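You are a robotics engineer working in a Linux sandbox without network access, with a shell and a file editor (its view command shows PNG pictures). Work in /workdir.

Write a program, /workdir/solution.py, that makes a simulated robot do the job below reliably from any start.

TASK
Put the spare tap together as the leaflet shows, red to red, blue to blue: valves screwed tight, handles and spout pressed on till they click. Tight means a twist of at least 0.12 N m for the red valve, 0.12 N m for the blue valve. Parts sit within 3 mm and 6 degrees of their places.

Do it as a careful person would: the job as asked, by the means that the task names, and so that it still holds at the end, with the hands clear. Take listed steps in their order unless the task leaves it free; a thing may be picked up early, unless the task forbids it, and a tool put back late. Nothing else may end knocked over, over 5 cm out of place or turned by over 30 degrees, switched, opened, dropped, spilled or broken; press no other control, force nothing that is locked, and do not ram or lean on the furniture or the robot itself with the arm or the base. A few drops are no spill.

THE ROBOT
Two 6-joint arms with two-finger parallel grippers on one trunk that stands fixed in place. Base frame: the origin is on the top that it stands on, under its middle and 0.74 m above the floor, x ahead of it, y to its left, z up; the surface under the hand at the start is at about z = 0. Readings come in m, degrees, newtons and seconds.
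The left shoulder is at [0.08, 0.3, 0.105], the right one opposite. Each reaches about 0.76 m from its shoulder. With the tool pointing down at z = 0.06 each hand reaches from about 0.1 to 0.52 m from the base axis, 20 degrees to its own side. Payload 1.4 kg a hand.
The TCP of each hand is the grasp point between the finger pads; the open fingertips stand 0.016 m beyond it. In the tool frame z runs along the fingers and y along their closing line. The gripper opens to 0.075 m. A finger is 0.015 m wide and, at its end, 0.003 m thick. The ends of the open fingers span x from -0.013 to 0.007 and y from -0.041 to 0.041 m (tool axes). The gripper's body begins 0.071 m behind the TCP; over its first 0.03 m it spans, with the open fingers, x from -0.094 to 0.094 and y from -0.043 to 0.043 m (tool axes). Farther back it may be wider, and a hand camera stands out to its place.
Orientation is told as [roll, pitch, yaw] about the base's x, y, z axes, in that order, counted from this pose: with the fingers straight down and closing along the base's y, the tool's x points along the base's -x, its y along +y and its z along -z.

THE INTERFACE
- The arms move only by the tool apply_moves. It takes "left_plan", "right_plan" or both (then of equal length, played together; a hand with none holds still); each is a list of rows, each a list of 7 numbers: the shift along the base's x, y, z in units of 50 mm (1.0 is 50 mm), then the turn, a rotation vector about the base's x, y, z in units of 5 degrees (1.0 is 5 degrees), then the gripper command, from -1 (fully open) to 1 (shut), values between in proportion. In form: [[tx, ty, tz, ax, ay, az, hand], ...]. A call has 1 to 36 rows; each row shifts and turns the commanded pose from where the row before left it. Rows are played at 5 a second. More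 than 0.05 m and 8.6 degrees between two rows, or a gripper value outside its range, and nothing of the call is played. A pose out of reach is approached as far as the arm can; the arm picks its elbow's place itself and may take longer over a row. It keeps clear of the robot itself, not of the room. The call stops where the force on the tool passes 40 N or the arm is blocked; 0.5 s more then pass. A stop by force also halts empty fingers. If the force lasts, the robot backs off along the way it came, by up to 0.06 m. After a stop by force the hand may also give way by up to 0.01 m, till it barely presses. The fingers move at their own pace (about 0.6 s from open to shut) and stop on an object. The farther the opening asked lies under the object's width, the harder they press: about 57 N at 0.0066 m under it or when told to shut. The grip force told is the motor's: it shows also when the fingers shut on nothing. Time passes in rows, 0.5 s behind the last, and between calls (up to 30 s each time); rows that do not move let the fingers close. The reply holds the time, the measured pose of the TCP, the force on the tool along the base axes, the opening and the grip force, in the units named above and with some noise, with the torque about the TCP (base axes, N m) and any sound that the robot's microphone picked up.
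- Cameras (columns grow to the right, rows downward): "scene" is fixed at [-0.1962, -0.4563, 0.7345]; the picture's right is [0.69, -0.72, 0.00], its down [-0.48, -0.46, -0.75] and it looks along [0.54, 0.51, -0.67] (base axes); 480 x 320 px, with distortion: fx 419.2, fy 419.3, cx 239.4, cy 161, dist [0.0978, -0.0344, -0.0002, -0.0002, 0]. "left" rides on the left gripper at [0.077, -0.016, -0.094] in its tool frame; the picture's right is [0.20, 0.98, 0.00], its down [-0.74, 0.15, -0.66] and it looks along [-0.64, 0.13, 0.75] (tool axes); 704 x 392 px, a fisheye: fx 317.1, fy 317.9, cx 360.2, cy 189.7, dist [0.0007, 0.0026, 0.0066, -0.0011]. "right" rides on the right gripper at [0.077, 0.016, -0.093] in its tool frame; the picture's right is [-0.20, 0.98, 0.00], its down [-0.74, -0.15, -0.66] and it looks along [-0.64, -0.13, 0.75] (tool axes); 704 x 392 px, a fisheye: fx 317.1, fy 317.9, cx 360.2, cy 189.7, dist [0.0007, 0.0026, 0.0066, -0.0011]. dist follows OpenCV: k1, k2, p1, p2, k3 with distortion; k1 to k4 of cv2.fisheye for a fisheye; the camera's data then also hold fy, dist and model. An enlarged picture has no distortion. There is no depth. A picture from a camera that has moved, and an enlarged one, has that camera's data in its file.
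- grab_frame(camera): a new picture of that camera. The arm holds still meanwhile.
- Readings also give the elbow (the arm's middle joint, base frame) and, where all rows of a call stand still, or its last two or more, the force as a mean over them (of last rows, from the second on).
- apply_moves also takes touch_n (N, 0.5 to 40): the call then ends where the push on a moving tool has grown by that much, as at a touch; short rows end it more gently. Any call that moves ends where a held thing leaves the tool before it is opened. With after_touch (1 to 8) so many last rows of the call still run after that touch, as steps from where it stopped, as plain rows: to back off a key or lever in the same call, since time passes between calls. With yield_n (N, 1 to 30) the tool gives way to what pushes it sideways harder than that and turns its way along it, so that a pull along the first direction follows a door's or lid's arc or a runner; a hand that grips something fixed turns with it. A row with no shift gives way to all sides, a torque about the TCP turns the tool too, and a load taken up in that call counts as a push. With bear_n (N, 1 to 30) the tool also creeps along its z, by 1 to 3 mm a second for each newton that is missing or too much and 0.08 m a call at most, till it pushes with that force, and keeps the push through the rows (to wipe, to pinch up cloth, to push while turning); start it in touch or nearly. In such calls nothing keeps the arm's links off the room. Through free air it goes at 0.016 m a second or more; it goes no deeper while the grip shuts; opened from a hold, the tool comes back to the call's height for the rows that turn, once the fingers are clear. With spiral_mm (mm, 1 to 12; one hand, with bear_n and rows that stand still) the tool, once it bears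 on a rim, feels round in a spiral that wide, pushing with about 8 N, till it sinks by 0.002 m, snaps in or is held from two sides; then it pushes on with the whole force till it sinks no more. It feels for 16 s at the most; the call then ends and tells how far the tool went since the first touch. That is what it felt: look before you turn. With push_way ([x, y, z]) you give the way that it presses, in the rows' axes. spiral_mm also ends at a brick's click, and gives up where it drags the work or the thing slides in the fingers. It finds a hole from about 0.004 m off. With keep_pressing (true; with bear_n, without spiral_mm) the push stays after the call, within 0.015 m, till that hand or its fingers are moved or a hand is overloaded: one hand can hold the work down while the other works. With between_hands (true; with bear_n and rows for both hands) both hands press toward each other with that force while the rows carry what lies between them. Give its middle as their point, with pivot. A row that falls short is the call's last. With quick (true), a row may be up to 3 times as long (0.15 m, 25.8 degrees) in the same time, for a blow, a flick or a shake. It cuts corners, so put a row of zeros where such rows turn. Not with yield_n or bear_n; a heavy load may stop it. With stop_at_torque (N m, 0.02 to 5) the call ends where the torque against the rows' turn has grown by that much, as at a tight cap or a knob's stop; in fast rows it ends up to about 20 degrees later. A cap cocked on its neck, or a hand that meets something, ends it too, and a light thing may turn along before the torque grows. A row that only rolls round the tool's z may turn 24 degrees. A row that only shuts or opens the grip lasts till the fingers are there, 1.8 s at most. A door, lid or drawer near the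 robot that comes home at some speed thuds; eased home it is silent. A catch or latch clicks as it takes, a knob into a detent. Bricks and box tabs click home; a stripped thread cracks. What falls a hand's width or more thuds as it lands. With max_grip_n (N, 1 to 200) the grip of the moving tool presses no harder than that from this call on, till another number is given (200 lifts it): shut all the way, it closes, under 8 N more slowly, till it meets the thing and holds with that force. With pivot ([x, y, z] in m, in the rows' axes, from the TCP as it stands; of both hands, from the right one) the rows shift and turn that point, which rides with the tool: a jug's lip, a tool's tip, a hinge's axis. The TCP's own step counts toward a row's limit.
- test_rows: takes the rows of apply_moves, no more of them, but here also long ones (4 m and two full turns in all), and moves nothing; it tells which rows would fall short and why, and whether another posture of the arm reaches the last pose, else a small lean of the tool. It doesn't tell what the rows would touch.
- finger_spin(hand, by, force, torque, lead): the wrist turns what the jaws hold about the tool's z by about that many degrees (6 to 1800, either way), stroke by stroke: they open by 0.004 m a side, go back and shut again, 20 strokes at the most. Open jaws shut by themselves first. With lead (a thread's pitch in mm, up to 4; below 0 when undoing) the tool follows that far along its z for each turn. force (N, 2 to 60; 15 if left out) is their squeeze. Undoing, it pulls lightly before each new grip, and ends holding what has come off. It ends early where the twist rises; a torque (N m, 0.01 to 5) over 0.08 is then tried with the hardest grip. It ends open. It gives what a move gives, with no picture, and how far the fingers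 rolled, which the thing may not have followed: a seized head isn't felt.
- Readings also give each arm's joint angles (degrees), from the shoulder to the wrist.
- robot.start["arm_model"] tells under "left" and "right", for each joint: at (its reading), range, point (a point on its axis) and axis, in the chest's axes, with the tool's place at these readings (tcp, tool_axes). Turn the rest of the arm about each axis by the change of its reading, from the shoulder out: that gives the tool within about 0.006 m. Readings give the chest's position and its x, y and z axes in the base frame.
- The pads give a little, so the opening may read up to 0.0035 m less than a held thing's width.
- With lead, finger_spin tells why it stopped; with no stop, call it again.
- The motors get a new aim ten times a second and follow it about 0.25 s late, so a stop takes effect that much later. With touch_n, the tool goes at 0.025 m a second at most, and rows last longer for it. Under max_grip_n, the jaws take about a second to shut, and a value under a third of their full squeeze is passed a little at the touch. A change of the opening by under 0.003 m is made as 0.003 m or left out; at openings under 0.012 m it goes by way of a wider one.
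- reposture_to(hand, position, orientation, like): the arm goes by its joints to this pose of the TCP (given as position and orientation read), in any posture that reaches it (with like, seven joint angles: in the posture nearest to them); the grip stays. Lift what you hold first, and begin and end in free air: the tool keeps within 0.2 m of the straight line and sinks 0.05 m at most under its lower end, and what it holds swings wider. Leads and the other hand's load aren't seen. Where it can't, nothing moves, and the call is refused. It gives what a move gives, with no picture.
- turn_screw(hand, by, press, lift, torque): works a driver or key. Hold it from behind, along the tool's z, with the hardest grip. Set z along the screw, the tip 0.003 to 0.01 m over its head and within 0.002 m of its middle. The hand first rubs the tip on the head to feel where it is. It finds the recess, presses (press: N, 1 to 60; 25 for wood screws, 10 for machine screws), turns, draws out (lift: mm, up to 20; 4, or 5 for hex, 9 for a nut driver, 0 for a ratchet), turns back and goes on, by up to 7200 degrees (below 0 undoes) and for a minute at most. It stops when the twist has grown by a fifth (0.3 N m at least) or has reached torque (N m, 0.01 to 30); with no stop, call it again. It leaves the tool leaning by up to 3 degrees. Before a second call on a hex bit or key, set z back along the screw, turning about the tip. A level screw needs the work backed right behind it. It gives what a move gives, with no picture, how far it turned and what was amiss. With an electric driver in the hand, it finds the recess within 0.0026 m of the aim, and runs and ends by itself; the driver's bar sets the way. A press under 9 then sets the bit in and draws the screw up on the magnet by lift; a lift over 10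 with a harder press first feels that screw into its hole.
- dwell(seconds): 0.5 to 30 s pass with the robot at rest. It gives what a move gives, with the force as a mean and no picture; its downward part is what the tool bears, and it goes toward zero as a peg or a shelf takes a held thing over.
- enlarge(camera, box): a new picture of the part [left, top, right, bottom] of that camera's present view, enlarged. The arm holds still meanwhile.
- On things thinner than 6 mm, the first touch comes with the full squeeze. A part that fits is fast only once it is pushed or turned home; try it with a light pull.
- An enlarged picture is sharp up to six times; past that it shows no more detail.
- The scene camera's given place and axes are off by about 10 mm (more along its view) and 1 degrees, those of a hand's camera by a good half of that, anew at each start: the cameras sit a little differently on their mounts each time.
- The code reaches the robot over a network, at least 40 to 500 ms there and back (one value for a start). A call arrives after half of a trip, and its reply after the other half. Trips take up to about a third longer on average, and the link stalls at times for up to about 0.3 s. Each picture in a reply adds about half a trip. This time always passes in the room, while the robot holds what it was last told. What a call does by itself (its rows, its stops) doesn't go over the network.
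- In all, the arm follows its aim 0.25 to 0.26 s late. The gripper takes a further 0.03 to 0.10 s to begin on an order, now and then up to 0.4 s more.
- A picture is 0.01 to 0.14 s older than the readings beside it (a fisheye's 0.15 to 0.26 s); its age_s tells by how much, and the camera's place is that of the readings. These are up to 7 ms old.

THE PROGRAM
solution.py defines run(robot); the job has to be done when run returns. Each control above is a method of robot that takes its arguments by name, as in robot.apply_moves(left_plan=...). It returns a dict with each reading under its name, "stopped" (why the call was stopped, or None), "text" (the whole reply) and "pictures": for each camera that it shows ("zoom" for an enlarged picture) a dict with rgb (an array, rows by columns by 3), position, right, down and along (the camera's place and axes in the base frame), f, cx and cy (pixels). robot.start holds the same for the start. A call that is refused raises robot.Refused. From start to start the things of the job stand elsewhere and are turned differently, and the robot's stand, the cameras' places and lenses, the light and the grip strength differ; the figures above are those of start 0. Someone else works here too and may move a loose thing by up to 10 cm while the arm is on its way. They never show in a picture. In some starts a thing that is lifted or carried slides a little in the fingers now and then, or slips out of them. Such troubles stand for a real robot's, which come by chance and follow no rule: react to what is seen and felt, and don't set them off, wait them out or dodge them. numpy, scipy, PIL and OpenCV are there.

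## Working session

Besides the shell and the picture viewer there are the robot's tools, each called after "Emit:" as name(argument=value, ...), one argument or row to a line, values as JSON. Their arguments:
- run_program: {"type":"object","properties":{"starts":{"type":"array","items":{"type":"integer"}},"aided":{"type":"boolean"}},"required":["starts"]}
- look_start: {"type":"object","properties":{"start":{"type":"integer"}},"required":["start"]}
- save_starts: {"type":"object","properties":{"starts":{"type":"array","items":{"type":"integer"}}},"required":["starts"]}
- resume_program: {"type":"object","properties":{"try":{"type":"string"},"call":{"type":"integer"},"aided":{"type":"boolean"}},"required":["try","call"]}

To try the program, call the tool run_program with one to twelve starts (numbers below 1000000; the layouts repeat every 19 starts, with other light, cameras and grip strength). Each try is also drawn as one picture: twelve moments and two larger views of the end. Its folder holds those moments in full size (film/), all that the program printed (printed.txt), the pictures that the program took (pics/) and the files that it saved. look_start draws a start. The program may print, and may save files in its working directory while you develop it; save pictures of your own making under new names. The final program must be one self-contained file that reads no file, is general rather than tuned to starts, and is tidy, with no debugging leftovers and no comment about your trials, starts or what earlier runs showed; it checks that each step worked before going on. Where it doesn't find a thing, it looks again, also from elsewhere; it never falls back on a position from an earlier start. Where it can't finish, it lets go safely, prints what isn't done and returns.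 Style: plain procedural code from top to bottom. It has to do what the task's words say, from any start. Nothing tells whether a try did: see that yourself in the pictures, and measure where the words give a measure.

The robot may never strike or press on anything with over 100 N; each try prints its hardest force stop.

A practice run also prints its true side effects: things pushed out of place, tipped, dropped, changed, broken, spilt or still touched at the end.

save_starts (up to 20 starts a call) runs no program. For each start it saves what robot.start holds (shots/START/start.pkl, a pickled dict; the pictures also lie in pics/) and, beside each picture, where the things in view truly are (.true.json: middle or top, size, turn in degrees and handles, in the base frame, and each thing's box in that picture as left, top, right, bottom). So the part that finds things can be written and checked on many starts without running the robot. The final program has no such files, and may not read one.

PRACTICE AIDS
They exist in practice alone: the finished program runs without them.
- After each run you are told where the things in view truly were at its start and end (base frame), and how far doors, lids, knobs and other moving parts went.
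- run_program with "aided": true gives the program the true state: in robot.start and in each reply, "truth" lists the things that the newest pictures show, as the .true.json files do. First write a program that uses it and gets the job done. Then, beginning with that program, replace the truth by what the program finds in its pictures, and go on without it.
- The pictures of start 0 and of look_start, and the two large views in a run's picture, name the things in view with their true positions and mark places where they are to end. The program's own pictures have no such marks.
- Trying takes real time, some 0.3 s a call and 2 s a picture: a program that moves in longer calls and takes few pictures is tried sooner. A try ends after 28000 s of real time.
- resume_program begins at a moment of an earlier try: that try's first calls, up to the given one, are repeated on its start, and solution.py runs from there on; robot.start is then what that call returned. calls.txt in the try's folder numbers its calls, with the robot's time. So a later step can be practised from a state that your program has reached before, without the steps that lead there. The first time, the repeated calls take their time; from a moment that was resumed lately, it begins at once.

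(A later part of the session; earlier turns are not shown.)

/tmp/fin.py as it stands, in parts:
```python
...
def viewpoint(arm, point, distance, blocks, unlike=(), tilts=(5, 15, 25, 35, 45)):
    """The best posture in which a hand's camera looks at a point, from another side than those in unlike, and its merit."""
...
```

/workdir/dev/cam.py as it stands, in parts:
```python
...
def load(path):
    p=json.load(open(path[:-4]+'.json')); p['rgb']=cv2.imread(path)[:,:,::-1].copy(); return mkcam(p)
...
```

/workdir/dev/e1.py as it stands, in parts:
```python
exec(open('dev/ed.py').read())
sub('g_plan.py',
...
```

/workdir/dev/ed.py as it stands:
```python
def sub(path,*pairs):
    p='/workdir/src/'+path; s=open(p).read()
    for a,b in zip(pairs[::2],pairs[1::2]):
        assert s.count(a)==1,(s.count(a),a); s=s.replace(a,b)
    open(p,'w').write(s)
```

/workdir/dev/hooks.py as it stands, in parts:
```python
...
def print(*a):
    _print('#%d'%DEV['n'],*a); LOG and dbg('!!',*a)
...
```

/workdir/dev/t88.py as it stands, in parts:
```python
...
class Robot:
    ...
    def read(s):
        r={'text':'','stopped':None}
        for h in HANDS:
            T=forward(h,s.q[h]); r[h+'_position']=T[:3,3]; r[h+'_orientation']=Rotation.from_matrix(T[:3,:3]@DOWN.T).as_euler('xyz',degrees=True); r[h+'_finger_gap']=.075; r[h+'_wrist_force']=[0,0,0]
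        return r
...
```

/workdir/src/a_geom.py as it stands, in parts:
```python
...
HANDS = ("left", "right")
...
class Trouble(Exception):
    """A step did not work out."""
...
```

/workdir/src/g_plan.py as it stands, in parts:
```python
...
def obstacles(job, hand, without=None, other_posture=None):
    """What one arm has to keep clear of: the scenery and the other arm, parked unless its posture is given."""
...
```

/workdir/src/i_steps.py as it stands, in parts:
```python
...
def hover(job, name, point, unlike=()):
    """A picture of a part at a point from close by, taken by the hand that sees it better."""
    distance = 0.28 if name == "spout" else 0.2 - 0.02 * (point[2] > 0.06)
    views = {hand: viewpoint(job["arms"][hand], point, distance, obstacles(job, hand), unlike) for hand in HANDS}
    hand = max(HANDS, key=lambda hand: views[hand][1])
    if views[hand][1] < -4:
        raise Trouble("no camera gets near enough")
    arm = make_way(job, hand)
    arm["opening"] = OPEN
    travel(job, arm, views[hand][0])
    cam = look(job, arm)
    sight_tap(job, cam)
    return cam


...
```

View /workdir/runs/057_start68/film.png

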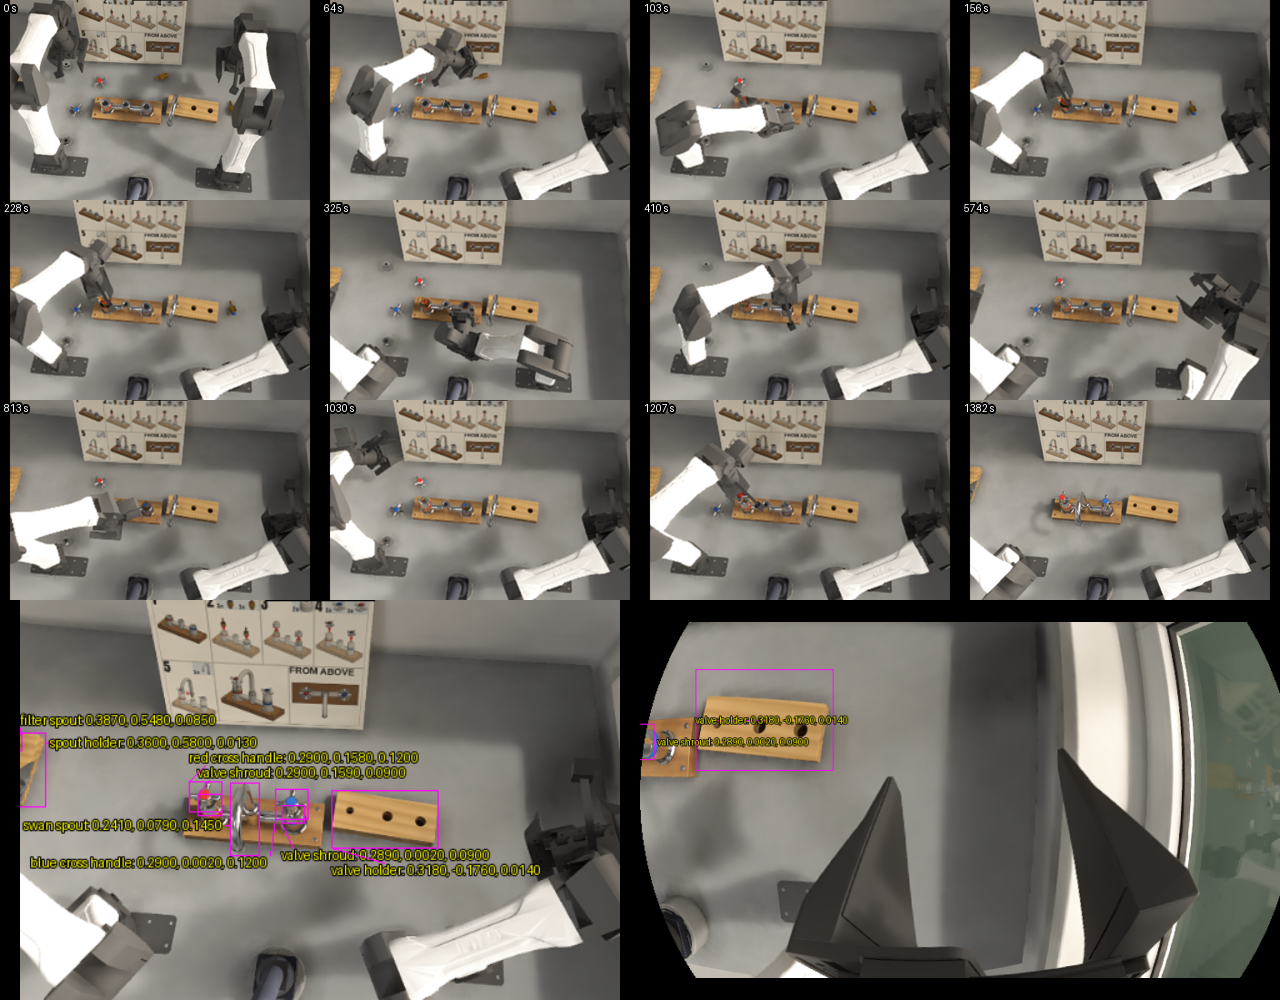

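View /workdir/runs/057_start66/film.png

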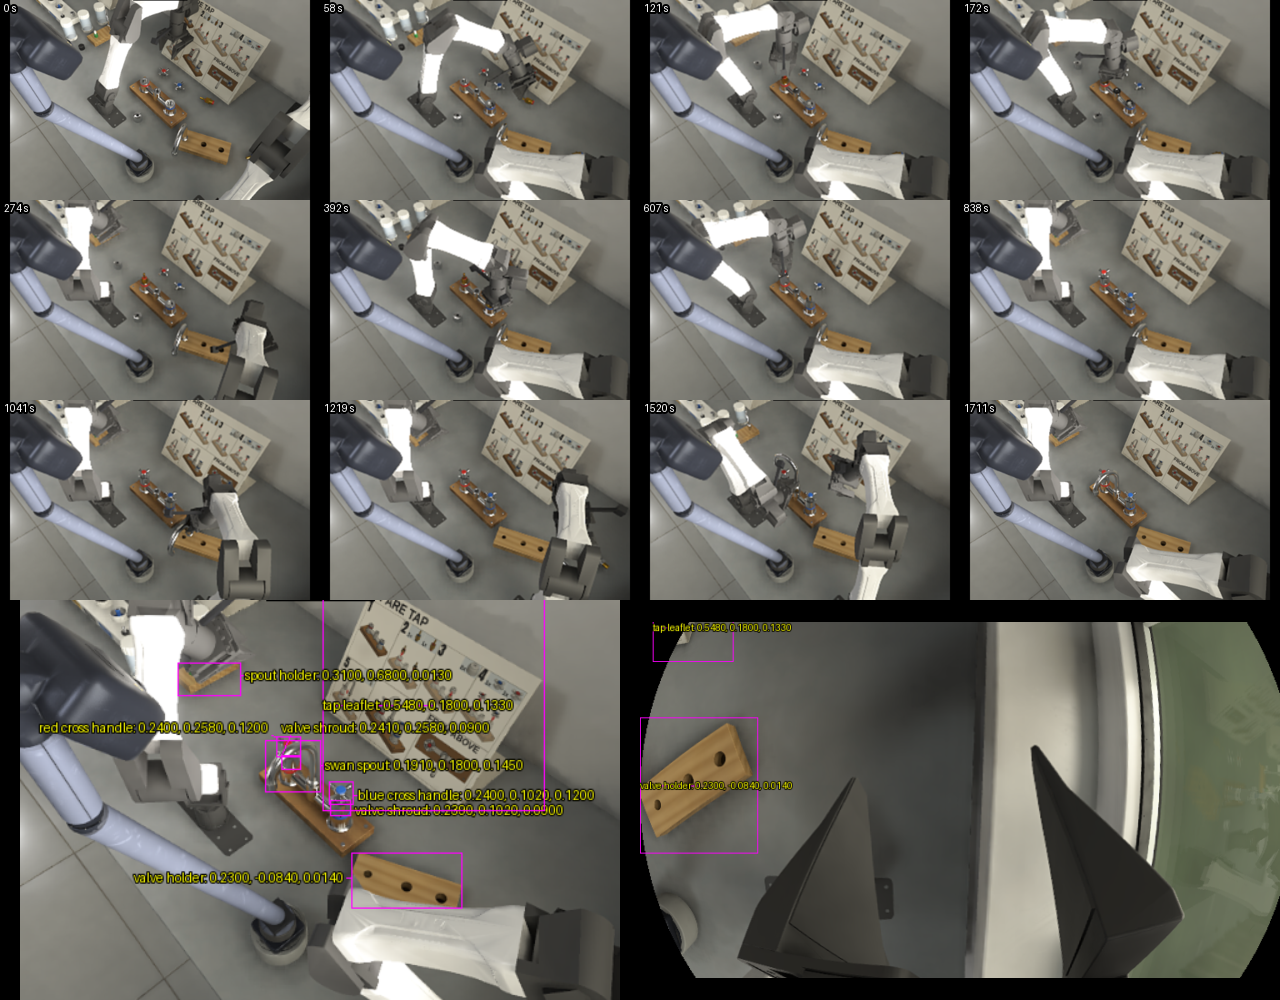

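```bash
cd /workdir; cp solution.py dev/best_057.py; ls runs/057_start68 | head; head -c 1200 runs/057_start68/calls.txt; ls runs/057_start68/pics | wc -l; grep -n -i -E "stop|heard|thud" runs/057_start74/calls.txt | cut -c1-220 | head -20
```

```text
calls.txt
film
film.png
pics
printed.txt
solution.py
1 1.8 s apply_moves
2 5.2 s apply_moves
3 5.2 s grab_frame
4 5.4 s grab_frame
5 11.4 s apply_moves
6 11.5 s grab_frame
7 11.6 s grab_frame
8 13.4 s apply_moves
9 13.4 s grab_frame
10 13.6 s grab_frame
11 15.7 s apply_moves
12 15.8 s grab_frame
13 15.9 s grab_frame
14 18.9 s apply_moves
15 19.1 s grab_frame
16 19.4 s grab_frame
17 21.2 s apply_moves
18 21.3 s grab_frame
19 21.5 s grab_frame
20 46.4 s apply_moves
21 46.5 s grab_frame
22 49.3 s enlarge
23 55.0 s apply_moves
24 56.1 s apply_moves
25 64.0 s apply_moves
26 65.5 s apply_moves
27 65.6 s grab_frame
28 66.5 s enlarge
29 69.8 s apply_moves
30 71.0 s apply_moves
31 72.1 s apply_moves
32 73.3 s apply_moves
33 73.4 s grab_frame
34 74.4 s enlarge
35 76.6 s apply_moves
36 77.8 s apply_moves
37 79.0 s apply_moves
38 80.2 s apply_moves
39 81.7 s apply_moves
40 81.8 s grab_frame
41 82.8 s enlarge
42 92.0 s apply_moves
43 93.6 s apply_moves
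44 93.7 s grab_frame
45 94.9 s enlarge
46 97.1 s apply_moves
47 98.3 s apply_moves
48 98.4 s grab_frame
49 99.8 s enlarge
50 101.9 s apply_moves
51 103.1 s apply_moves
52 104.3 s apply_moves
53 104.4 s grab_frame
54 105.6 s enlarge
55 111.7 s apply_moves
56 113.0 s apply_moves
57 114.5 s apply_move522
```

```bash
cd /workdir; grep -n -A48 "^def viewpoint" src/*.py | cut -d- -f3- | cut -c1-200; grep -n -B22 -A8 "can't be put there" src/*.py | cut -d- -f3- | cut -c1-200; ls runs | grep -E "start(11|30|49|9|28|47)$"
```

```text
src/h_act.py:223:def viewpoint(arm, point, distance, blocks, unlike=(), tilts=(5, 15, 25, 35, 45)):
    """The best posture in which a hand's camera looks at a point, from another side than those in unlike, and its merit."""
    tilt, heading, roll = (v.ravel() * DEG for v in np.meshgrid(tilts, range(0, 360, 30), range(0, 360, 20)))
    R = about(2, heading) @ about(1, np.pi - tilt) @ about(2, roll)
    tools = frame(point - distance * R[..., 2], R @ about(0, -8 * DEG)) @ inv(arm["mount"])
    q = motor_posture(arm, tools)
    ok = joint_room(q) > 3 * DEG
    if not ok.any():
        return None, -9
    q, way, tilt = q[ok], -R[ok, :, 2], tilt[ok]
    room = clearance(arm, q, hand_balls(arm["hand"], OPEN), blocks)
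    sight = room_to(blocks, point + way[:, None] * np.arange(0.06, distance, 0.01)[:, None], 0.0)
    merit = np.minimum(room / 0.03, 1) + np.minimum(sight / 0.03, 1) - tilt - 0.1 * np.abs(q - arm["q"]).max(1) - 9 * (room < 0.015)
    for eye in unlike:
        merit -= 2 * np.maximum(1 - angle_between(way, eye - point) / (35 * DEG), 0)
    return q[merit.argmax()], merit.max()
        turning = ease(arm, np.stack([place @ grasps, raised(place, THREAD) @ grasps], 1), 0.04, blocks)
        for way in np.array([(0, 0, -50), (-35, 0, -10), (35, 0, -10)]) * MM:
            tools = np.stack([raised(place, THREAD) @ grasps @ frame(way * t) for t in (1, 0.5)], 1)
            coming = ease(arm, tools, 0.05, blocks)
            for span in (120, 60):
                worst = np.min([np.roll(turning, -k) for k in range(span // 10 + 4)] + [coming], 0)
                score = worst + span / 200 - abs(lean) / 60 - 0.03 * np.abs(motor_posture(arm, place @ grasps)[:, 5] + span * DEG / 2)
                k = score.argmax()
                plans.append({"score": score[k], "hand": arm["hand"], "tool": grasps[k], "span": span * DEG, "way": way})
    plan = max(plans, key=lambda plan: plan["score"])
    if plan["score"] < -3:
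        raise Trouble(f"no hand has room to turn the {name}")
    return plan


def as_held(arm):
    return grasp_list([(inv(arm["held"]), arm["gap"] + 0.016, arm["gap"], 0.0, True)])


def handiest(arm, poses, score):
    """Of the poses of a held part with a good score, one that is near the arm's present posture."""
    if not len(poses) or score.max() < -3:
src/g_plan.py:484:        raise Trouble(f"the {arm['load']} can't be put there as it is held")
    return poses[np.argmax(score - 0.1 * np.abs(motor_posture(arm, poses @ inv(arm["held"])) - arm["q"]).max(1))]
010_start11
010_start9
025_start11
025_start9
045_start47
046_start11
053_start49
```

```bash
cd /workdir; cat dev/build.sh dev/exp6.py dev/hooks.py dev/lg.sh; cat dev/t88.py
```

```text
#!/bin/bash
# build.sh exp.py [state.pkl]
cd /workdir; cat src/*.py $1 dev/hooks.py > solution.py
if [ -n "$2" ]; then python3 -c "
import base64,zlib,sys
print('BLOB=',repr(base64.b64encode(zlib.compress(open('$2','rb').read())).decode()))" >> solution.py; fi
python3 -c "import solution"


def run(robot):
    if 'BLOB' in globals():
        job,x=restore(robot,BLOB); job.setdefault('fallen',set()); job.setdefault('doubts',[])
        for a in job['arms'].values(): a.setdefault('failed',[])
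    else:
        job=new_job(robot); survey(job); job['done']=[]
        dbg({k:(T[:3,3]*1e3).round() for k,T in job['parts'].items()})
    for name in ORDER:
        if name not in job['done']:
            mark(job,name.replace(' ','_'))
            if not fit_part(job,name): print('NOT DONE',name); break
            job['done'].append(name)
    clear_hands(job)
    print('DONE',len(job['done']))
# ---- development hooks
import pickle,time,os
np.set_printoptions(precision=2,suppress=True,linewidth=200)
SC=np.array([1e3]*3+[1/DEG]*3); DEV={'n':0,'k':0,'cams':[],'t':0,'states':{}}
_call=call
def call(job,control,**a):
    DEV['job']=job
    r=_call(job,control,**a); DEV['n']+=1; DEV['t']=r.get('time',DEV['t']); DEV['last']=r
    if r.get('truth'): DEV['truth']=r['truth']
    if control not in('grab_frame','enlarge'):
        txt=' '.join(l for l in r['text'].split('\n') if 'stops so far' not in l and not l.startswith(('left_','right_','chest','time','left joints allow','right joints allow'))).replace('; the commanded pose is now the measured one','')
        if txt.strip() or 'bear_n' in a:
            h=a.get('hand') or ('left' if 'left_plan' in a else 'right')
            dbg('   #%d %s %s F %s gap %s | %s'%(DEV['n'],h,{k:v for k,v in a.items() if not k.endswith('_plan') and k!='push_way'},r.get(h+'_wrist_force'),r.get(h+'_finger_gap'),txt[:400]))
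    return r
LOG=open('log.txt','w') if __name__!='solution' else None
_print=print
def dbg(*a):
    _print(*a,file=LOG,flush=True) if LOG else _print(*a)
def print(*a):
    _print('#%d'%DEV['n'],*a); LOG and dbg('!!',*a)
np.set_printoptions(legacy='1.25')
def model_name(m):
    return next((n for n in('TAP','VALVE','SHROUD','HANDLE','SPOUT','HOLDER') if globals()[n] is m),'other').lower()
def show(cam,model,T,quality,T0,axes):
    im=cam['rgb'][:,:,::-1].copy(); n=model_name(model)
    im=np.clip(im*(110/max(np.median(im),40))**.6,0,255).astype(np.uint8)
    X,D=edges_in(cam,model,T,4)
    for u in project(cam,apply(T,X)): cv2.circle(im,(int(round(u[0])),int(round(u[1]))),0,(0,255,0),-1)
    DEV['k']+=1; cv2.imwrite('d%03d_%03d_%s.jpg'%(DEV['k'],DEV['n'],n),im,[cv2.IMWRITE_JPEG_QUALITY,93])
    dbg('   d%03d fit %s q=%.2f n=%d moved'%(DEV['k'],n,quality if np.ndim(quality)==0 else -1,len(X)),(untwist(inv(axes)@T@inv(T0)@axes)*SC).round(1))
    DEV['cams'].append(dict(name=n,k=DEV['k'],T=T,T0=T0,axes=axes,q=quality,cam={k:cam[k] for k in('rgb','f','c','fisheye','dist','hand','q','slack','gap','T','tool','cast','screen') if k in cam}))
def mark(job,tag,**extra):
    """saves the state so that resume_program can go on from here"""
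    dbg('== mark',tag,'call',DEV['n'],'t',DEV['t'])
    pickle.dump(({k:v for k,v in job.items() if k!='robot'},extra,DEV['n']),open('state_%s.pkl'%tag,'wb'))
def restore(robot,blob):
    import base64,zlib
    job,extra,n=pickle.loads(zlib.decompress(base64.b64decode(blob))); job['robot']=robot; DEV['n']=n; note_readings(job,robot.start); DEV['job']=job
    return job,extra
def dev_save():
    job=DEV['job']; pickle.dump(({k:v for k,v in job.items() if k!='robot'},DEV['cams'][-150:]),open('dev.pkl','wb'))
_run=run
def run(robot):
    try: _run(robot)
    finally: dev_save()
def truly(name):
    return next(((np.round(np.array(t['centre'])*1e3).tolist(),t['yaw'],t['tilt']) for t in DEV.get('truth',[]) if t['name']==name),None)
#!/bin/bash
# lg.sh run [width]: compact log without the fits
grep -v " fit \|^   at \|^stroke\|^twist\|push \|holder rise\|^   step\|^toppled\|eased" runs/$1/log.txt | sed -e "s/'opening': //; s/'width': //; s/'cost': //; s/'seats': //; s/'hand': //; s/'score': //" -E -e 's/([0-9]\.[0-9]{2})[0-9]+/\1/g; s/ +/ /g' | cut -c1-${2:-130}
# replays the survey of a run from its pictures and tells peak memory of each stage
exec(open('dev/env.py').read()); exec(open('src/i_steps.py').read())
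import tracemalloc,resource,os
from PIL import Image
run=sys.argv[1]; P=f'runs/{run}/pics/'
def pic(f):
    d=json.load(open(f[:-4]+'.json')); d['rgb']=np.array(Image.open(f).convert('RGB')); return d
R0={'left_position':[0.3987,0.2979,0.1312],'left_orientation':[-0.2,-0.2,0.1],'right_position':[0.3982,-0.2977,0.1311],'right_orientation':[0.2,-0.1,0.0]}
MOUNT={h:inv(read_pose(R0,h))@camera_of(pic(f'start0/pics/000_{h}.png'))['T'] for h in HANDS}
class Robot:
    class Refused(Exception): pass
    def __init__(s):
        s.q={h:inverse(h,camera_of(pic(P+f'000_{h}.png'))['T']@inv(MOUNT[h])) for h in HANDS}; s.files=sorted(glob.glob(P+'*.png')); s.start=s.read()
        s.start['pictures']={h:pic(P+f'000_{h}.png') for h in HANDS}; s.files=[f for f in s.files if '/000_' not in f]
    def read(s):
        r={'text':'','stopped':None}
        for h in HANDS:
            T=forward(h,s.q[h]); r[h+'_position']=T[:3,3]; r[h+'_orientation']=Rotation.from_matrix(T[:3,:3]@DOWN.T).as_euler('xyz',degrees=True); r[h+'_finger_gap']=.075; r[h+'_wrist_force']=[0,0,0]
        return r
    def apply_moves(s,**k): return s.read()
    def grab_frame(s,camera):
        p=pic(s.files.pop(0)); T=camera_of(p)['T']; s.q[camera]=inverse(camera,T@inv(MOUNT[camera])); return {**s.read(),'pictures':{camera:p}}
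robot=Robot(); job=new_job(robot)
def watch(name):
    f=globals()[name]
    def g(*a,**k):
        tracemalloc.reset_peak(); t=time.process_time(); r=f(*a,**k); print(name,'peak %d MB'%(tracemalloc.get_traced_memory()[1]/1e6),'rss %d'%(resource.getrusage(0).ru_maxrss/1e3),'%.1fs'%(time.process_time()-t),flush=True); return r
    globals()[name]=g
def play(job,paths,*a,**k): return {'stopped':None}
_look=look
def look(job,arm):
    return _look(job,arm)
for n in ('camera_mount','find_tap','find_leaflet','note_holder','agreed'): watch(n)
tracemalloc.start(); survey(job); print({k:(T[:3,3]*1e3).round() for k,T in job['parts'].items()})
for n in ('plan_transfer','plan_strokes'): watch(n)
for n in job['parts']: plan_transfer(job,n)
plan_strokes(job,'red valve')
```

```bash
cd /workdir; ls runs/057_start68/pics | head -12; python3 - <<'P'
import glob,json,numpy as np
calls=[l.split() for l in open('runs/057_start68/calls.txt')]
pc=[c for c in calls if c[3] in('grab_frame','enlarge')]
fs=[f for f in sorted(glob.glob('runs/057_start68/pics/*.json')) if '/000_' not in f]
print(len(pc),len(fs))
for c,f in zip(pc,fs):
    t=float(c[1])
    if 480<t<1060:
        d=json.load(open(f)); p=np.array(d['position']); a=np.array(d['along']); x=p+a*(0.014-p[2])/a[2]
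        print(c[0],c[1],f.split('/')[-1][:-5],(p*1e3).round(),(x[:2]*1e3).round())
P
```

```text
000_left.json
000_left.png
000_right.json
000_right.png
000_scene.json
000_scene.png
004_left.json
004_left.png
005_right.json
005_right.png
008_left.json
008_left.png
258 258
234 488.2 271_left [393. 328. 153.] [512. 385.]
235 488.8 272_zoom [393. 328. 153.] [512. 385.]
238 491.9 275_left [391. 326. 126.] [491. 373.]
239 492.2 276_zoom [391. 326. 126.] [491. 373.]
244 498.2 281_left [393. 326. 140.] [504. 378.]
245 498.5 282_zoom [393. 326. 140.] [504. 378.]
247 503.6 284_left [206. 140. 244.] [423. 177.]
248 504.4 285_zoom [206. 140. 244.] [423. 177.]
251 507.3 288_left [209. 141. 238.] [417. 175.]
252 508.0 289_zoom [209. 141. 238.] [417. 174.]
253 508.5 290_left [209. 141. 238.] [417. 174.]
254 509.3 291_zoom [209. 141. 238.] [417. 174.]
257 512.4 294_left [210. 140. 212.] [393. 171.]
258 513.1 295_zoom [210. 140. 212.] [393. 171.]
263 524.2 301_left [266. 150. 282.] [322. 197.]
264 525.2 302_zoom [266. 150. 282.] [322. 197.]
266 532.1 304_left [237. 409. 396.] [460. 405.]
268 539.9 306_left [315. 192. 466.] [437. 146.]
270 542.2 308_left [178. 111. 442.] [252.  90.]
272 545.0 311_left [240. 225. 459.] [354. 286.]
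274 549.1 313_left [185. 457. 446.] [  1. 608.]
276 551.6 315_left [250. 363. 422.] [224. 480.]
279 561.4 318_right [ 237. -410.  394.] [ 458. -406.]
281 569.1 320_right [ 313. -191.  464.] [ 436. -147.]
283 571.4 322_right [ 178. -111.  439.] [250. -91.]
285 574.1 325_right [ 241. -227.  458.] [ 354. -290.]
287 578.3 327_right [ 184. -454.  444.] [   2. -603.]
289 580.8 329_right [ 250. -365.  422.] [ 225. -483.]
291 587.7 331_left [374. 253. 231.] [383. 276.]
292 589.3 332_zoom [374. 253. 231.] [383. 276.]
294 593.1 334_left [338. 118. 208.] [411. 230.]
295 593.6 335_zoom [338. 118. 208.] [411. 230.]
297 603.0 337_left [262. 287. 221.] [271. 338.]
299 611.1 340_left [342. 550. 229.] [286. 621.]
300 611.7 341_zoom [342. 550. 229.] [286. 621.]
302 614.4 343_left [224. 522. 207.] [238. 612.]
303 614.5 344_zoom [224. 522. 207.] [238. 612.]
305 634.1 346_left [461. 291. 233.] [475. 315.]
306 634.9 347_zoom [461. 291. 233.] [475. 315.]
308 639.0 349_left [425. 174. 170.] [524. 362.]
309 639.2 350_zoom [425. 174. 170.] [524. 362.]
312 661.1 354_left [537. 255. 174.] [517. 356.]
317 673.0 359_left [237. 410. 395.] [460. 406.]
319 680.8 361_left [313. 191. 464.] [435. 147.]
321 683.1 363_left [180. 112. 441.] [254.  90.]
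323 685.8 365_left [238. 225. 459.] [352. 286.]
325 690.0 367_left [187. 456. 446.] [  4. 605.]
327 692.5 370_left [250. 366. 424.] [221. 482.]
330 702.3 373_right [ 237. -411.  392.] [ 455. -405.]
332 710.0 375_right [ 313. -192.  465.] [ 434. -148.]
334 712.4 377_right [ 179. -113.  442.] [254. -91.]
336 715.1 379_right [ 241. -224.  455.] [ 349. -288.]
338 719.3 381_right [ 183. -452.  447.] [   3. -603.]
340 721.8 383_right [ 248. -366.  419.] [ 224. -483.]
342 730.3 386_left [465. 314. 235.] [514. 345.]
344 733.3 388_left [390. 245. 230.] [402. 266.]
345 734.9 389_zoom [390. 245. 230.] [402. 266.]
347 737.5 391_left [430. 116. 214.] [385. 233.]
348 738.0 392_zoom [430. 116. 214.] [385. 233.]
350 746.4 394_left [305. 277. 227.] [279. 326.]
352 749.2 396_left [286. 298. 228.] [253. 338.]
355 758.9 399_right [390. 134. 214.] [342. 104.]
356 759.5 400_zoom [390. 134. 214.] [342. 104.]
359 771.2 404_left [199. 106. 208.] [314. 134.]
360 771.7 405_zoom [199. 106. 208.] [314. 134.]
362 787.7 407_left [375. 178. 232.] [386. 229.]
364 790.9 409_left [396. 192. 230.] [413. 226.]
365 792.4 410_zoom [396. 192. 230.] [413. 226.]
367 796.8 412_left [320.  92. 188.] [422. 227.]
368 797.3 413_zoom [320.  92. 188.] [422. 227.]
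371 817.9 417_left [196. 172. 228.] [191. 151.]
373 820.6 419_left [207. 150. 226.] [201. 114.]
375 824.1 421_left [231. 133. 230.] [205.  93.]
377 829.4 423_left [405.  80. 214.] [303.   4.]
378 830.2 424_zoom [405.  80. 214.] [303.   4.]
382 848.1 428_left [317. -12. 221.] [315.  65.]
383 848.6 429_zoom [317. -12. 221.] [315.  65.]
386 869.7 433_right [ 220. -318.  219.] [ 181. -344.]
388 872.1 435_right [ 211. -291.  218.] [ 209. -313.]
392 885.6 439_left [236. 411. 394.] [461. 405.]
394 893.3 441_left [313. 192. 466.] [438. 148.]
396 895.7 443_left [182. 111. 444.] [256.  91.]
398 898.4 445_left [236. 226. 457.] [349. 283.]
400 902.6 447_left [186. 456. 445.] [  2. 606.]
402 905.1 449_left [249. 366. 422.] [221. 481.]
405 914.8 453_right [ 239. -410.  393.] [ 463. -408.]
407 922.6 455_right [ 311. -192.  464.] [ 436. -148.]
409 924.9 457_right [ 181. -112.  440.] [254. -93.]
411 927.8 459_right [ 240. -226.  459.] [ 355. -287.]
413 931.9 461_right [ 184. -453.  444.] [   3. -599.]
415 934.5 463_right [ 248. -366.  420.] [ 223. -484.]
417 942.8 465_left [466. 314. 233.] [514. 343.]
418 943.8 466_zoom [466. 314. 233.] [514. 343.]
420 947.3 468_left [444. 196. 196.] [514. 347.]
421 947.5 469_zoom [444. 196. 196.] [514. 347.]
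423 955.9 471_left [408. 216. 230.] [403. 269.]
424 956.7 472_zoom [408. 216. 230.] [403. 269.]
426 959.7 474_left [306. 278. 229.] [283. 327.]
429 973.8 478_left [237. 411. 394.] [461. 407.]
431 981.5 480_left [313. 190. 467.] [436. 144.]
433 983.9 482_left [181. 112. 443.] [257.  91.]
435 986.6 484_left [237. 226. 457.] [349. 285.]
437 990.8 486_left [186. 454. 446.] [  5. 605.]
439 993.4 488_left [250. 368. 423.] [221. 482.]
442 1003.2 491_right [ 237. -411.  391.] [ 458. -405.]
444 1010.9 493_right [ 313. -193.  466.] [ 438. -148.]
446 1013.2 495_right [ 178. -110.  441.] [249. -90.]
448 1016.0 497_right [ 240. -224.  457.] [ 353. -285.]
450 1020.1 499_right [ 185. -456.  444.] [   4. -604.]
452 1022.6 501_right [ 249. -364.  422.] [ 223. -486.]
454 1030.3 504_left [459. 283. 236.] [508. 314.]
455 1031.2 505_zoom [459. 283. 236.] [508. 313.]
457 1034.6 507_left [400. 245. 232.] [399. 259.]
458 1035.8 508_zoom [400. 245. 232.] [399. 259.]
459 1036.8 509_zoom [400. 245. 232.] [399. 259.]
461 1040.0 511_left [385. 105. 210.] [391. 233.]
462 1040.4 512_zoom [385. 105. 210.] [392. 233.]
464 1048.7 514_left [263. 276. 221.] [247. 325.]
466 1052.1 516_left [378. 212. 227.] [397. 232.]
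467 1053.4 517_zoom [378. 212. 227.] [397. 232.]
469 1056.0 519_left [443. 113. 212.] [409. 229.]
470 1056.4 520_zoom [443. 113. 212.] [409. 229.]
```

```bash
cd /workdir; grep -n -i "blue shroud" runs/053_start49/log.txt | cut -c1-200 | head; bash dev/lg.sh 053_start49 | sed -n 1,3p;  bash dev/lg.sh 053_start49 | grep -A14 "mark blue_shroud"; ls runs | grep -E "start(9|28|47|66)$"; bash dev/lg.sh 045_start47 | grep -A24 "mark spout"
```

```text
2:{'spout': array([321., -98.,  28.]), 'red valve': array([460., -60.,  15.]), 'blue valve': array([ 315., -328.,   15.]), 'red handle': array([395., 219.,   0.]), 'blue handle': array([261., 286.,   
171:blue shroud {'opening': 0.066, 'width': 0.038, 'cost': 1.0, 'seats': True, 'score': 0.5500718096403745, 'hand': 'left', 'to_seat': True} [ 0.57  0.   -0.82] [0.29 0.01 0.08]
210:seat blue shroud [ 0.06  0.38 -0.7   0.41 -0.72 -0.  ]
holder flat/toppled 0.82 0.0
{'spout': array([321., -98., 28.]), 'red valve': array([460., -60., 15.]), 'blue valve': array([ 315., -328., 15.]), 'red handle':
== mark red_valve call 19 t 21.2
== mark blue_shroud call 272 t 549.1
score 0.55
blue shroud {0.06, 0.03, 1.0, True, 0.55, 'left', 'to_seat': True} [ 0.57 0. -0.82] [0.29 0.01 0.08]
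gap 0.03 0.03 [-0.7 0.8 3. ]
== mark over_blue_shroud call 292 t 584.1
miss [ 0.63 1.08 6.14 -1.5 -0.58 0.07]
miss [-0.42 0.09 0.45 0.33 -0.43 0.18]
miss [-1.47 0.41 25.63 0.24 -0.58 0.19]
miss [ 0.14 1.52 -1.2 -1.23 1.09 -0.17]
miss [ 0.52 -0.56 -0.11 0.58 -0.48 0.15]
== mark lined_blue_shroud call 309 t 597.3
 #310 left {'bear_n': 4} F [0.9, 0.7, 4.2] gap 0.03 | 
== mark on_blue_shroud call 312 t 605.6
seat blue shroud [ 0.06 0.38 -0.7 0.41 -0.72 -0. ]
== mark red_handle call 315 t 607.7
010_start9
025_start9
045_start47
057_start66
== mark spout call 378 t 778.2
holder flat/toppled 0.71 0.0
in socket? 0.0
spout {0.04, 0.01, 0.41, True, 0.75, 'right', 'to_seat': False} [ 0.34 0. -0.94] [ 0.19 -0.02 0.03]
gap 0.01 0.01 [ 0.3 -0.2 0.8]
holder flat/toppled 0.73 0.0
in socket? 0.0
spout {0.04, 0.01, 0.24, True, 1.41, 'left', 'to_seat': True} [ 0.34 0. -0.94] [0.23 0.19 0.08]
gap 0.01 0.01 [-0.5 0.8 -0.3]
== mark over_spout call 441 t 886.7
miss [-2.3 0.69 10.93 -0.62 0.96 -0.25]
miss [-0.35 1.64 0.03 -0.11 0.1 -0.23]
miss [ 0.73 -0.67 -0.2 -0.17 0.1 -0.06]
miss [-0.49 -0.6 0.01 0.08 -0.46 0. ]
== mark lined_spout call 454 t 898.1
 #455 left {'bear_n': 4} F [-0.1, -0.6, 0.6] gap 0.01 | 
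 sunk [1.31 2.37 3.74 0.59 0.21 0.84]
 #462 left {} F [3.3, 1.3, 19.0] gap 0.01 | heard: snap
== mark on_spout call 465 t 918.6
seat spout [-0.57 -0.39 2.6 -0.18 0.66 0.68]
!! DONE 7
```

```bash
cd /workdir; cat dev/env.py; cat > dev/t90.py <<'P'
exec(open('dev/env.py').read()); exec(open('src/i_steps.py').read())
job,extra,n=pickle.load(open('runs/053_start49/state_blue_shroud.pkl','rb'))
print({k:(T[:3,3]*1e3).round() for k,T in job['parts'].items()}, job['tap'][:3,3], {k:T[:3,3] for k,T in job['things'].items() if T is not None})
for x,y in ((.147,.29),(.135,.29),(.16,.29),(.147,.31),(.147,.27),(.13,.3),(.12,.3)):
    p=np.array([x,y,.014])
    print(x,y,[[round(viewpoint(job['arms'][h],p,d,obstacles(job,h))[1],2) for d in (.2,.24,.28,.33)] for h in HANDS],
      [[round(viewpoint(job['arms'][h],p,d,obstacles(job,h),(),(25,35,45,55))[1],2) for d in (.2,.24,.28,.33)] for h in HANDS])
P
python3 dev/t90.py
```

```text
import glob
for f in sorted(glob.glob('/workdir/src/*.py'))+['/workdir/dev/util.py']: exec(compile(open(f).read(),f,'exec'))
{'spout': array([327., -97.,  28.]), 'red valve': array([282., 165.,  60.]), 'blue valve': array([288.,   9.,  60.]), 'red handle': array([396., 221.,   0.]), 'blue handle': array([258., 286.,   0.]), 'red shroud': array([283., 165.,  76.]), 'blue shroud': array([136., 294.,   0.])} [0.29 0.09 0.  ] {'leaflet': array([0.51, 0.1 , 0.  ]), 'holder': array([ 0.32, -0.17,  0.  ]), 'kit': array([0.34, 0.59, 0.  ])}
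0.147 0.29 [[1.85, -9, -9, -9], [-8.72, -8.1, 1.52, 1.53]] [[1.52, -9, -9, -9], [0.35, 0.48, 1.16, 1.36]]
0.135 0.29 [[1.84, -9, -9, -9], [-8.37, -8.43, 1.19, 1.37]] [[1.51, -9, -9, -9], [0.35, 0.63, 1.19, 1.36]]
0.16 0.29 [[1.86, -9, -9, -9], [-7.99, 1.45, 1.53, 1.53]] [[1.52, -10.22, -9, -9], [0.35, 0.65, 0.91, 1.37]]
0.147 0.31 [[1.85, -9, -9, -9], [-8.36, 0.79, 1.27, 1.53]] [[1.52, -9, -9, -9], [-8.36, 0.63, 1.03, 1.36]]
0.147 0.27 [[1.86, -10.59, -9, -9], [0.52, 1.52, 1.65, 1.53]] [[1.53, -10.59, -9, -9], [0.55, 0.68, 1.21, 1.37]]
0.13 0.3 [[1.68, -9, -9, -9], [-8.93, 0.7, 0.72, 1.12]] [[1.51, -9, -9, -9], [-8.81, 0.7, 0.82, 1.12]]
0.12 0.3 [[-8.05, -9, -9, -9], [-9.1, -8.75, 0.72, 1.09]] [[-8.32, -9, -9, -9], [-8.93, 0.34, 0.72, 1.09]]
```

```bash
cd /workdir; sed -n 1,222p src/h_act.py
```

```text
# ---------------------------------------------------------------- moving

def read_pose(reply, hand):
    R = Rotation.from_euler("xyz", reply[hand + "_orientation"], degrees=True).as_matrix()
    return frame(reply[hand + "_position"], R @ DOWN)


def new_job(robot):
    job = {"robot": robot, "arms": {}, "things": {}, "parts": {}, "at_work": None,
           "on_tap": set(), "clicked": set(), "fallen": set(), "doubts": []}
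    for hand in HANDS:
        tool = read_pose(robot.start, hand)
        job["arms"][hand] = {"hand": hand, "errors": USUAL_ERRORS, "sightings": [], "q": inverse(hand, tool), "slack": np.zeros(6),
                             "mount": inv(tool) @ camera_of(robot.start["pictures"][hand])["T"], "opening": OPEN, "load": None,
                             "failed": []}
    note_readings(job, robot.start)
    return job


def note_readings(job, reply):
    for hand, arm in job["arms"].items():
        q = inverse(hand, read_pose(reply, hand))
        arm["slack"] = np.clip(arm["slack"] + (q - arm["q"]) / max(arm["errors"][10], 0.1 * DEG), -1, 1)
        arm.update(q=q, gap=reply[hand + "_finger_gap"], force=np.array(reply[hand + "_wrist_force"]))


def note_sounds(job, reply):
    """Keeps track of whether the part at work has clicked home, or has come out again."""
    for sound in re.findall(r"\b(snap|click|pop)\b", " ".join(re.findall("heard.*", reply["text"]))):
        (job["clicked"].discard if sound == "pop" else job["clicked"].add)(job["at_work"])


def call(job, control, **arguments):
    try:
        reply = getattr(job["robot"], control)(**arguments)
    except job["robot"].Refused as refusal:
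        raise Trouble(f"{control} was refused: {refusal}")
    if "left_position" in reply:
        note_readings(job, reply)
    note_sounds(job, reply)
    return reply


def tool_of(arm):
    return true_tool(arm["hand"], arm["errors"], arm["q"], arm["slack"])


def play(job, paths, pace=1.0, rest=0, **options):
    """Leads the arms through close sequences of postures."""
    plans = {}
    for hand, path in paths.items():
        arm = job["arms"][hand]
        plans[hand] = rows_through(forward(hand, np.vstack([arm["q"], path])), 1 - 2 * arm["opening"] / OPEN, pace)
    count = max(map(len, plans.values())) + rest
    for first in range(0, count, 36):
        rows = {hand + "_plan": (plan + [[0.0] * 6 + plan[-1][6:]] * (count - len(plan)))[first:first + 36] for hand, plan in plans.items()}
        reply = call(job, "apply_moves", **rows, **options)
        if reply["stopped"]:
            return reply
    for hand, path in paths.items():
        arm = job["arms"][hand]
        for left_to_go in arm["q"] - path:
            arm["slack"] = np.where(np.abs(left_to_go) > 1.5 * DEG, np.sign(left_to_go), arm["slack"])
    return reply


def follow(job, arm, tools, pace, rest=0, **options):
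    """Leads a hand through a close sequence of true tool frames, the first being where it is."""
    q = motor_posture(arm, tools)
    slack = np.clip(arm["slack"] + (q[1:] - q[0]) / (0.05 * DEG), -1, 1)
    return play(job, {arm["hand"]: q[1:] + arm["errors"][10] * slack}, pace, rest, **options)


def glide(job, arm, T, pace=0.4, rest=0, **options):
    """Moves a hand straight to where it is truly at T."""
    start = tool_of(arm)
    t = np.linspace(0, 1, int(apart(start, T) / 0.004 + norm(untwist(inv(start) @ T)[3:]) / (2 * DEG)) + 2)[:, None]
    R = rot(t * rvec(T[:3, :3] @ start[:3, :3].T)) @ start[:3, :3]
    return follow(job, arm, frame(start[:3, 3] + t * (T[:3, 3] - start[:3, 3]), R), pace, rest, **options)


def downward(arm):
    """The way, as the motors reckon it, in which a hand truly goes straight down."""
    ends = forward(arm["hand"], motor_posture(arm, np.array([tool_of(arm), raised(tool_of(arm), -0.01)])))
    return [float(v) for v in unit(ends[1, :3, 3] - ends[0, :3, 3])]


def press(job, arm, force, rows, **options):
    """Lets a hand creep straight down till it pushes with that force."""
    still = [[0.0] * 6 + [1 - 2 * arm["opening"] / OPEN]] * rows
    return call(job, "apply_moves", **{arm["hand"] + "_plan": still}, bear_n=force, push_way=downward(arm), **options)


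GIVE = np.array([0.25, 0.25, 0.35, 5.5, 5.5, 5.5]) * DEG


def bear_down(job, arm, force):
    """Winds each soft joint up by its share, so that the hand pushes down harder by that force, and no more to the side."""
    levers = (forward(arm["hand"], arm["q"] + 1e-4 * np.eye(6)) - forward(arm["hand"], arm["q"]))[:, 2, 3] / 1e-4
    return play(job, {arm["hand"]: between(arm["q"], arm["q"] - force * levers * GIVE)[1:]}, 0.12, 3)


def settle_at(job, arm, T, within=0.0007):
    """Glides to T, and again while the readings show that the hand has stopped short."""
    for _ in range(4):
        if glide(job, arm, T, rest=2)["stopped"] or apart(tool_of(arm), T) > 0.009:
            raise Trouble(f"the {arm['hand']} hand met something")
        if apart(tool_of(arm), T) < within:
            break


def shift_load(job, arm, way):
    glide(job, arm, shifted(tool_of(arm), way), 0.3, 2)


def settle_load(job, arm, pose):
    """Brings the held part to a pose; what the sticking wrist leaves undone of a turn is made up for by a shift."""
    settle_at(job, arm, pose @ inv(arm["held"]))
    for _ in range(3):
        miss = (pose - tool_of(arm) @ arm["held"])[:3, 3]
        if norm(miss[:2]) > 0.0007:
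            shift_load(job, arm, miss)


def set_opening(job, arm, opening, **options):
    arm["opening"] = min(opening, OPEN)
    return call(job, "apply_moves", **{arm["hand"] + "_plan": [[0.0] * 6 + [1 - 2 * arm["opening"] / OPEN]] * 2}, **options)


def load_balls(arm):
    if arm["load"] is None:
        return hand_balls(arm["hand"], max(arm["gap"], arm["opening"]))
    balls = KINDS[kind_of(arm["load"])]["balls"]
    return hand_balls(arm["hand"], arm["gap"], np.c_[apply(arm["held"], balls[:, :3]), balls[:, 3]])


def travel(job, arm, q):
    """Takes an arm round all known obstacles to a posture, the slower the nearer it is to them."""
    for _ in range(2):
        blocks = obstacles(job, arm["hand"], arm["load"], job["arms"][other_hand(arm["hand"])]["q"])
        corners = find_path(arm, arm["q"], q, load_balls(arm), blocks)
        path = np.vstack([between(a, b, 2 * DEG)[1:] for a, b in zip(corners[:-1], corners[1:])])
        pace = np.interp(clearance(arm, path, load_balls(arm), blocks), (0.015, 0.06), (0.3, 0.8))
        reply = play(job, {arm["hand"]: path}, pace, 3)
        if reply["stopped"]:
            raise Trouble(f"the {arm['hand']} arm was stopped on its way: {reply['stopped']}")
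        if np.abs(arm["q"] - q).max() < 4 * DEG:
            return
        dbg("travel missed", arm["q"] / DEG, q / DEG, [c / DEG for c in corners], reply[arm["hand"] + "_joint angles"])
    raise Trouble(f"the {arm['hand']} arm didn't get where it should")


def make_way(job, hand):
    """Parks the other arm, and gives this one."""
    other = job["arms"][other_hand(hand)]
    if np.abs(other["q"] - mirrored(other["hand"], PARKED)).max() > 6 * DEG:
        travel(job, other, mirrored(other["hand"], PARKED))
    return job["arms"][hand]


# ---------------------------------------------------------------- looking

def look(job, arm):
    reply = call(job, "grab_frame", camera=arm["hand"])
    cam = prepare(camera_of(reply["pictures"][arm["hand"]]))
    cam.update({key: arm[key] for key in ("hand", "q", "slack", "gap")})
    aim_camera(job, cam)
    if "tap" in job:
        mark_taken(job, cam)
    return cam


def look_closer(job, cam, model, T):
    """An enlarged picture of a shape that is in the hand camera's present view."""
    uv = project(cam, apply(T, outline(model, apply(inv(T), cam["T"][:3, 3]), 0.004)[0]))
    size = min(np.ptp(uv, axis=0).max() + 50, 300)
    corner = np.clip((uv.min(0) + uv.max(0) - size) / 2, 0, np.array(cam["hidden"].shape[::-1]) - size)
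    reply = call(job, "enlarge", camera=cam["hand"], box=[int(v) for v in np.r_[corner, corner + size]])
    zoom = camera_of(reply["pictures"]["zoom"])
    zoom = {**zoom, "rgb": cv2.resize(zoom["rgb"], None, fx=0.75, fy=0.75, interpolation=cv2.INTER_AREA),
            "f": zoom["f"] * 0.75, "c": (zoom["c"] + 0.5) * 0.75 - 0.5}
    zoom = prepare(zoom, cam["cast"])
    zoom.update({key: cam[key] for key in ("hand", "q", "slack", "gap")})
    return aim_camera(job, zoom)


def screened(job, cam, without):
    """A picture that knows which things other than one may hide what lies behind them."""
    solids = placed(TAP, job["tap"]) if without != "tap" else []
    for name, model in (("holder", HOLDER[:1]), ("kit", FILTER_BLOCK)):
        if name in job["things"] and name != without:
            solids += placed(model, job["things"][name])
    for name, T in present_poses(job).items():
        if name != without:
            solids += placed(KINDS[kind_of(name)]["model"], T)
    other = job["arms"][other_hand(cam["hand"])]
    return {**cam, "screen": solids + placed(SHUT_HAND, tool_of(other)) * bool(other["load"])}


def refit(cam, model, T, axes, spread, reach, first=(0, 0, 0)):
    """Fits a shape that is near T; spread (mm, degrees) tells how it may have moved along and about the axes."""
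    local = inv(axes) @ T
    model, spread = placed(model, local), np.array(spread) * np.repeat([MM, DEG], 3)
    fitted, quality, H = fit([cam], model, slide(cam, model, shifted(axes, first), reach)[1], spread, prior=axes)
    return fitted @ local, quality, H


def sight_tap(job, cam):
    """The tap's pose in this picture, or None; a good sighting also improves the arm's calibration."""
    view = screened(job, cam, "tap")
    if len(edges_in(view, TAP, job["tap"])[0]) < 110:
        return None
    T, quality, H = refit(view, TAP, job["tap"], job["tap"], (10, 10, 10, 2, 2, 2), 24)
    show(view, TAP, T, quality, job["tap"], job["tap"])
    if quality < 0.45:
        return None
    note_sighting(job, cam, T, H)
    seen = inv(cam["T"]) @ T
    calibrate(job)
    return aim_camera(job, cam)["T"] @ seen
```

```bash
cd /workdir; cat > /tmp/e.py <<'P'
exec(open('dev/ed.py').read())
sub('i_steps.py', '''    """A picture of a part at a point from close by, taken by the hand that sees it better."""
    distance = 0.28 if name == "spout" else 0.2 - 0.02 * (point[2] > 0.06)
    views = {hand: viewpoint(job["arms"][hand], point, distance, obstacles(job, hand), unlike) for hand in HANDS}
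    hand = max(HANDS, key=lambda hand: views[hand][1])
    if views[hand][1] < -4:
        raise Trouble("no camera gets near enough")
''', '''    """A picture of a part at a point from as close by as there is room, taken by the hand that sees it better."""
    nearest = 0.28 if name == "spout" else 0.2 - 0.02 * (point[2] > 0.06)
    for distance in nearest + np.array([0, -0.02, 0.04, 0.08]):
        views = {hand: viewpoint(job["arms"][hand], point, distance, obstacles(job, hand), unlike) for hand in HANDS}
        hand = max(HANDS, key=lambda hand: views[hand][1])
        if views[hand][1] > -4:
            break
    else:
        raise Trouble("no camera gets near enough")
''')
P
python3 /tmp/e.py; sed -i 's/(\.2,\.24,\.28,\.33)/(.16,.18,.2,.24,.28)/g' dev/t90.py; python3 dev/t90.py | cut -c1-120; bash dev/build.sh dev/exp6.py
```

```text
{'spout': array([327., -97.,  28.]), 'red valve': array([282., 165.,  60.]), 'blue valve': array([288.,   9.,  60.]), 'r
0.147 0.29 [[1.47, 1.85, 1.85, -9, -9], [-8.31, -8.33, -8.72, -8.1, 1.52]] [[1.09, 1.43, 1.52, -9, -9], [-8.84, -8.94, 0
0.135 0.29 [[1.5, 1.85, 1.84, -9, -9], [-8.84, -8.81, -8.37, -8.43, 1.19]] [[-8.0, 1.34, 1.51, -9, -9], [-9.28, -8.81, 0
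0.16 0.29 [[1.49, 1.86, 1.86, -9, -9], [-8.23, -8.15, -7.99, 1.45, 1.53]] [[1.09, 1.43, 1.52, -10.22, -9], [-8.78, -8.72
0.147 0.31 [[1.5, 1.84, 1.85, -9, -9], [-9.1, -8.67, -8.36, 0.79, 1.27]] [[-7.99, 1.43, 1.52, -9, -9], [-9.37, -9.19, -8
0.147 0.27 [[1.33, 1.81, 1.86, -10.59, -9], [-8.29, -8.31, 0.52, 1.52, 1.65]] [[1.09, 1.43, 1.53, -10.59, -9], [-8.78, -
0.13 0.3 [[-7.85, 1.64, 1.68, -9, -9], [-9.25, -9.09, -8.93, 0.7, 0.72]] [[-8.01, 1.28, 1.51, -9, -9], [-9.23, -9.09, -8
0.12 0.3 [[-8.07, 1.49, -8.05, -9, -9], [-9.49, -9.24, -9.1, -8.75, 0.72]] [[-8.07, 1.27, -8.32, -9, -9], [-9.4, -9.2, -
```

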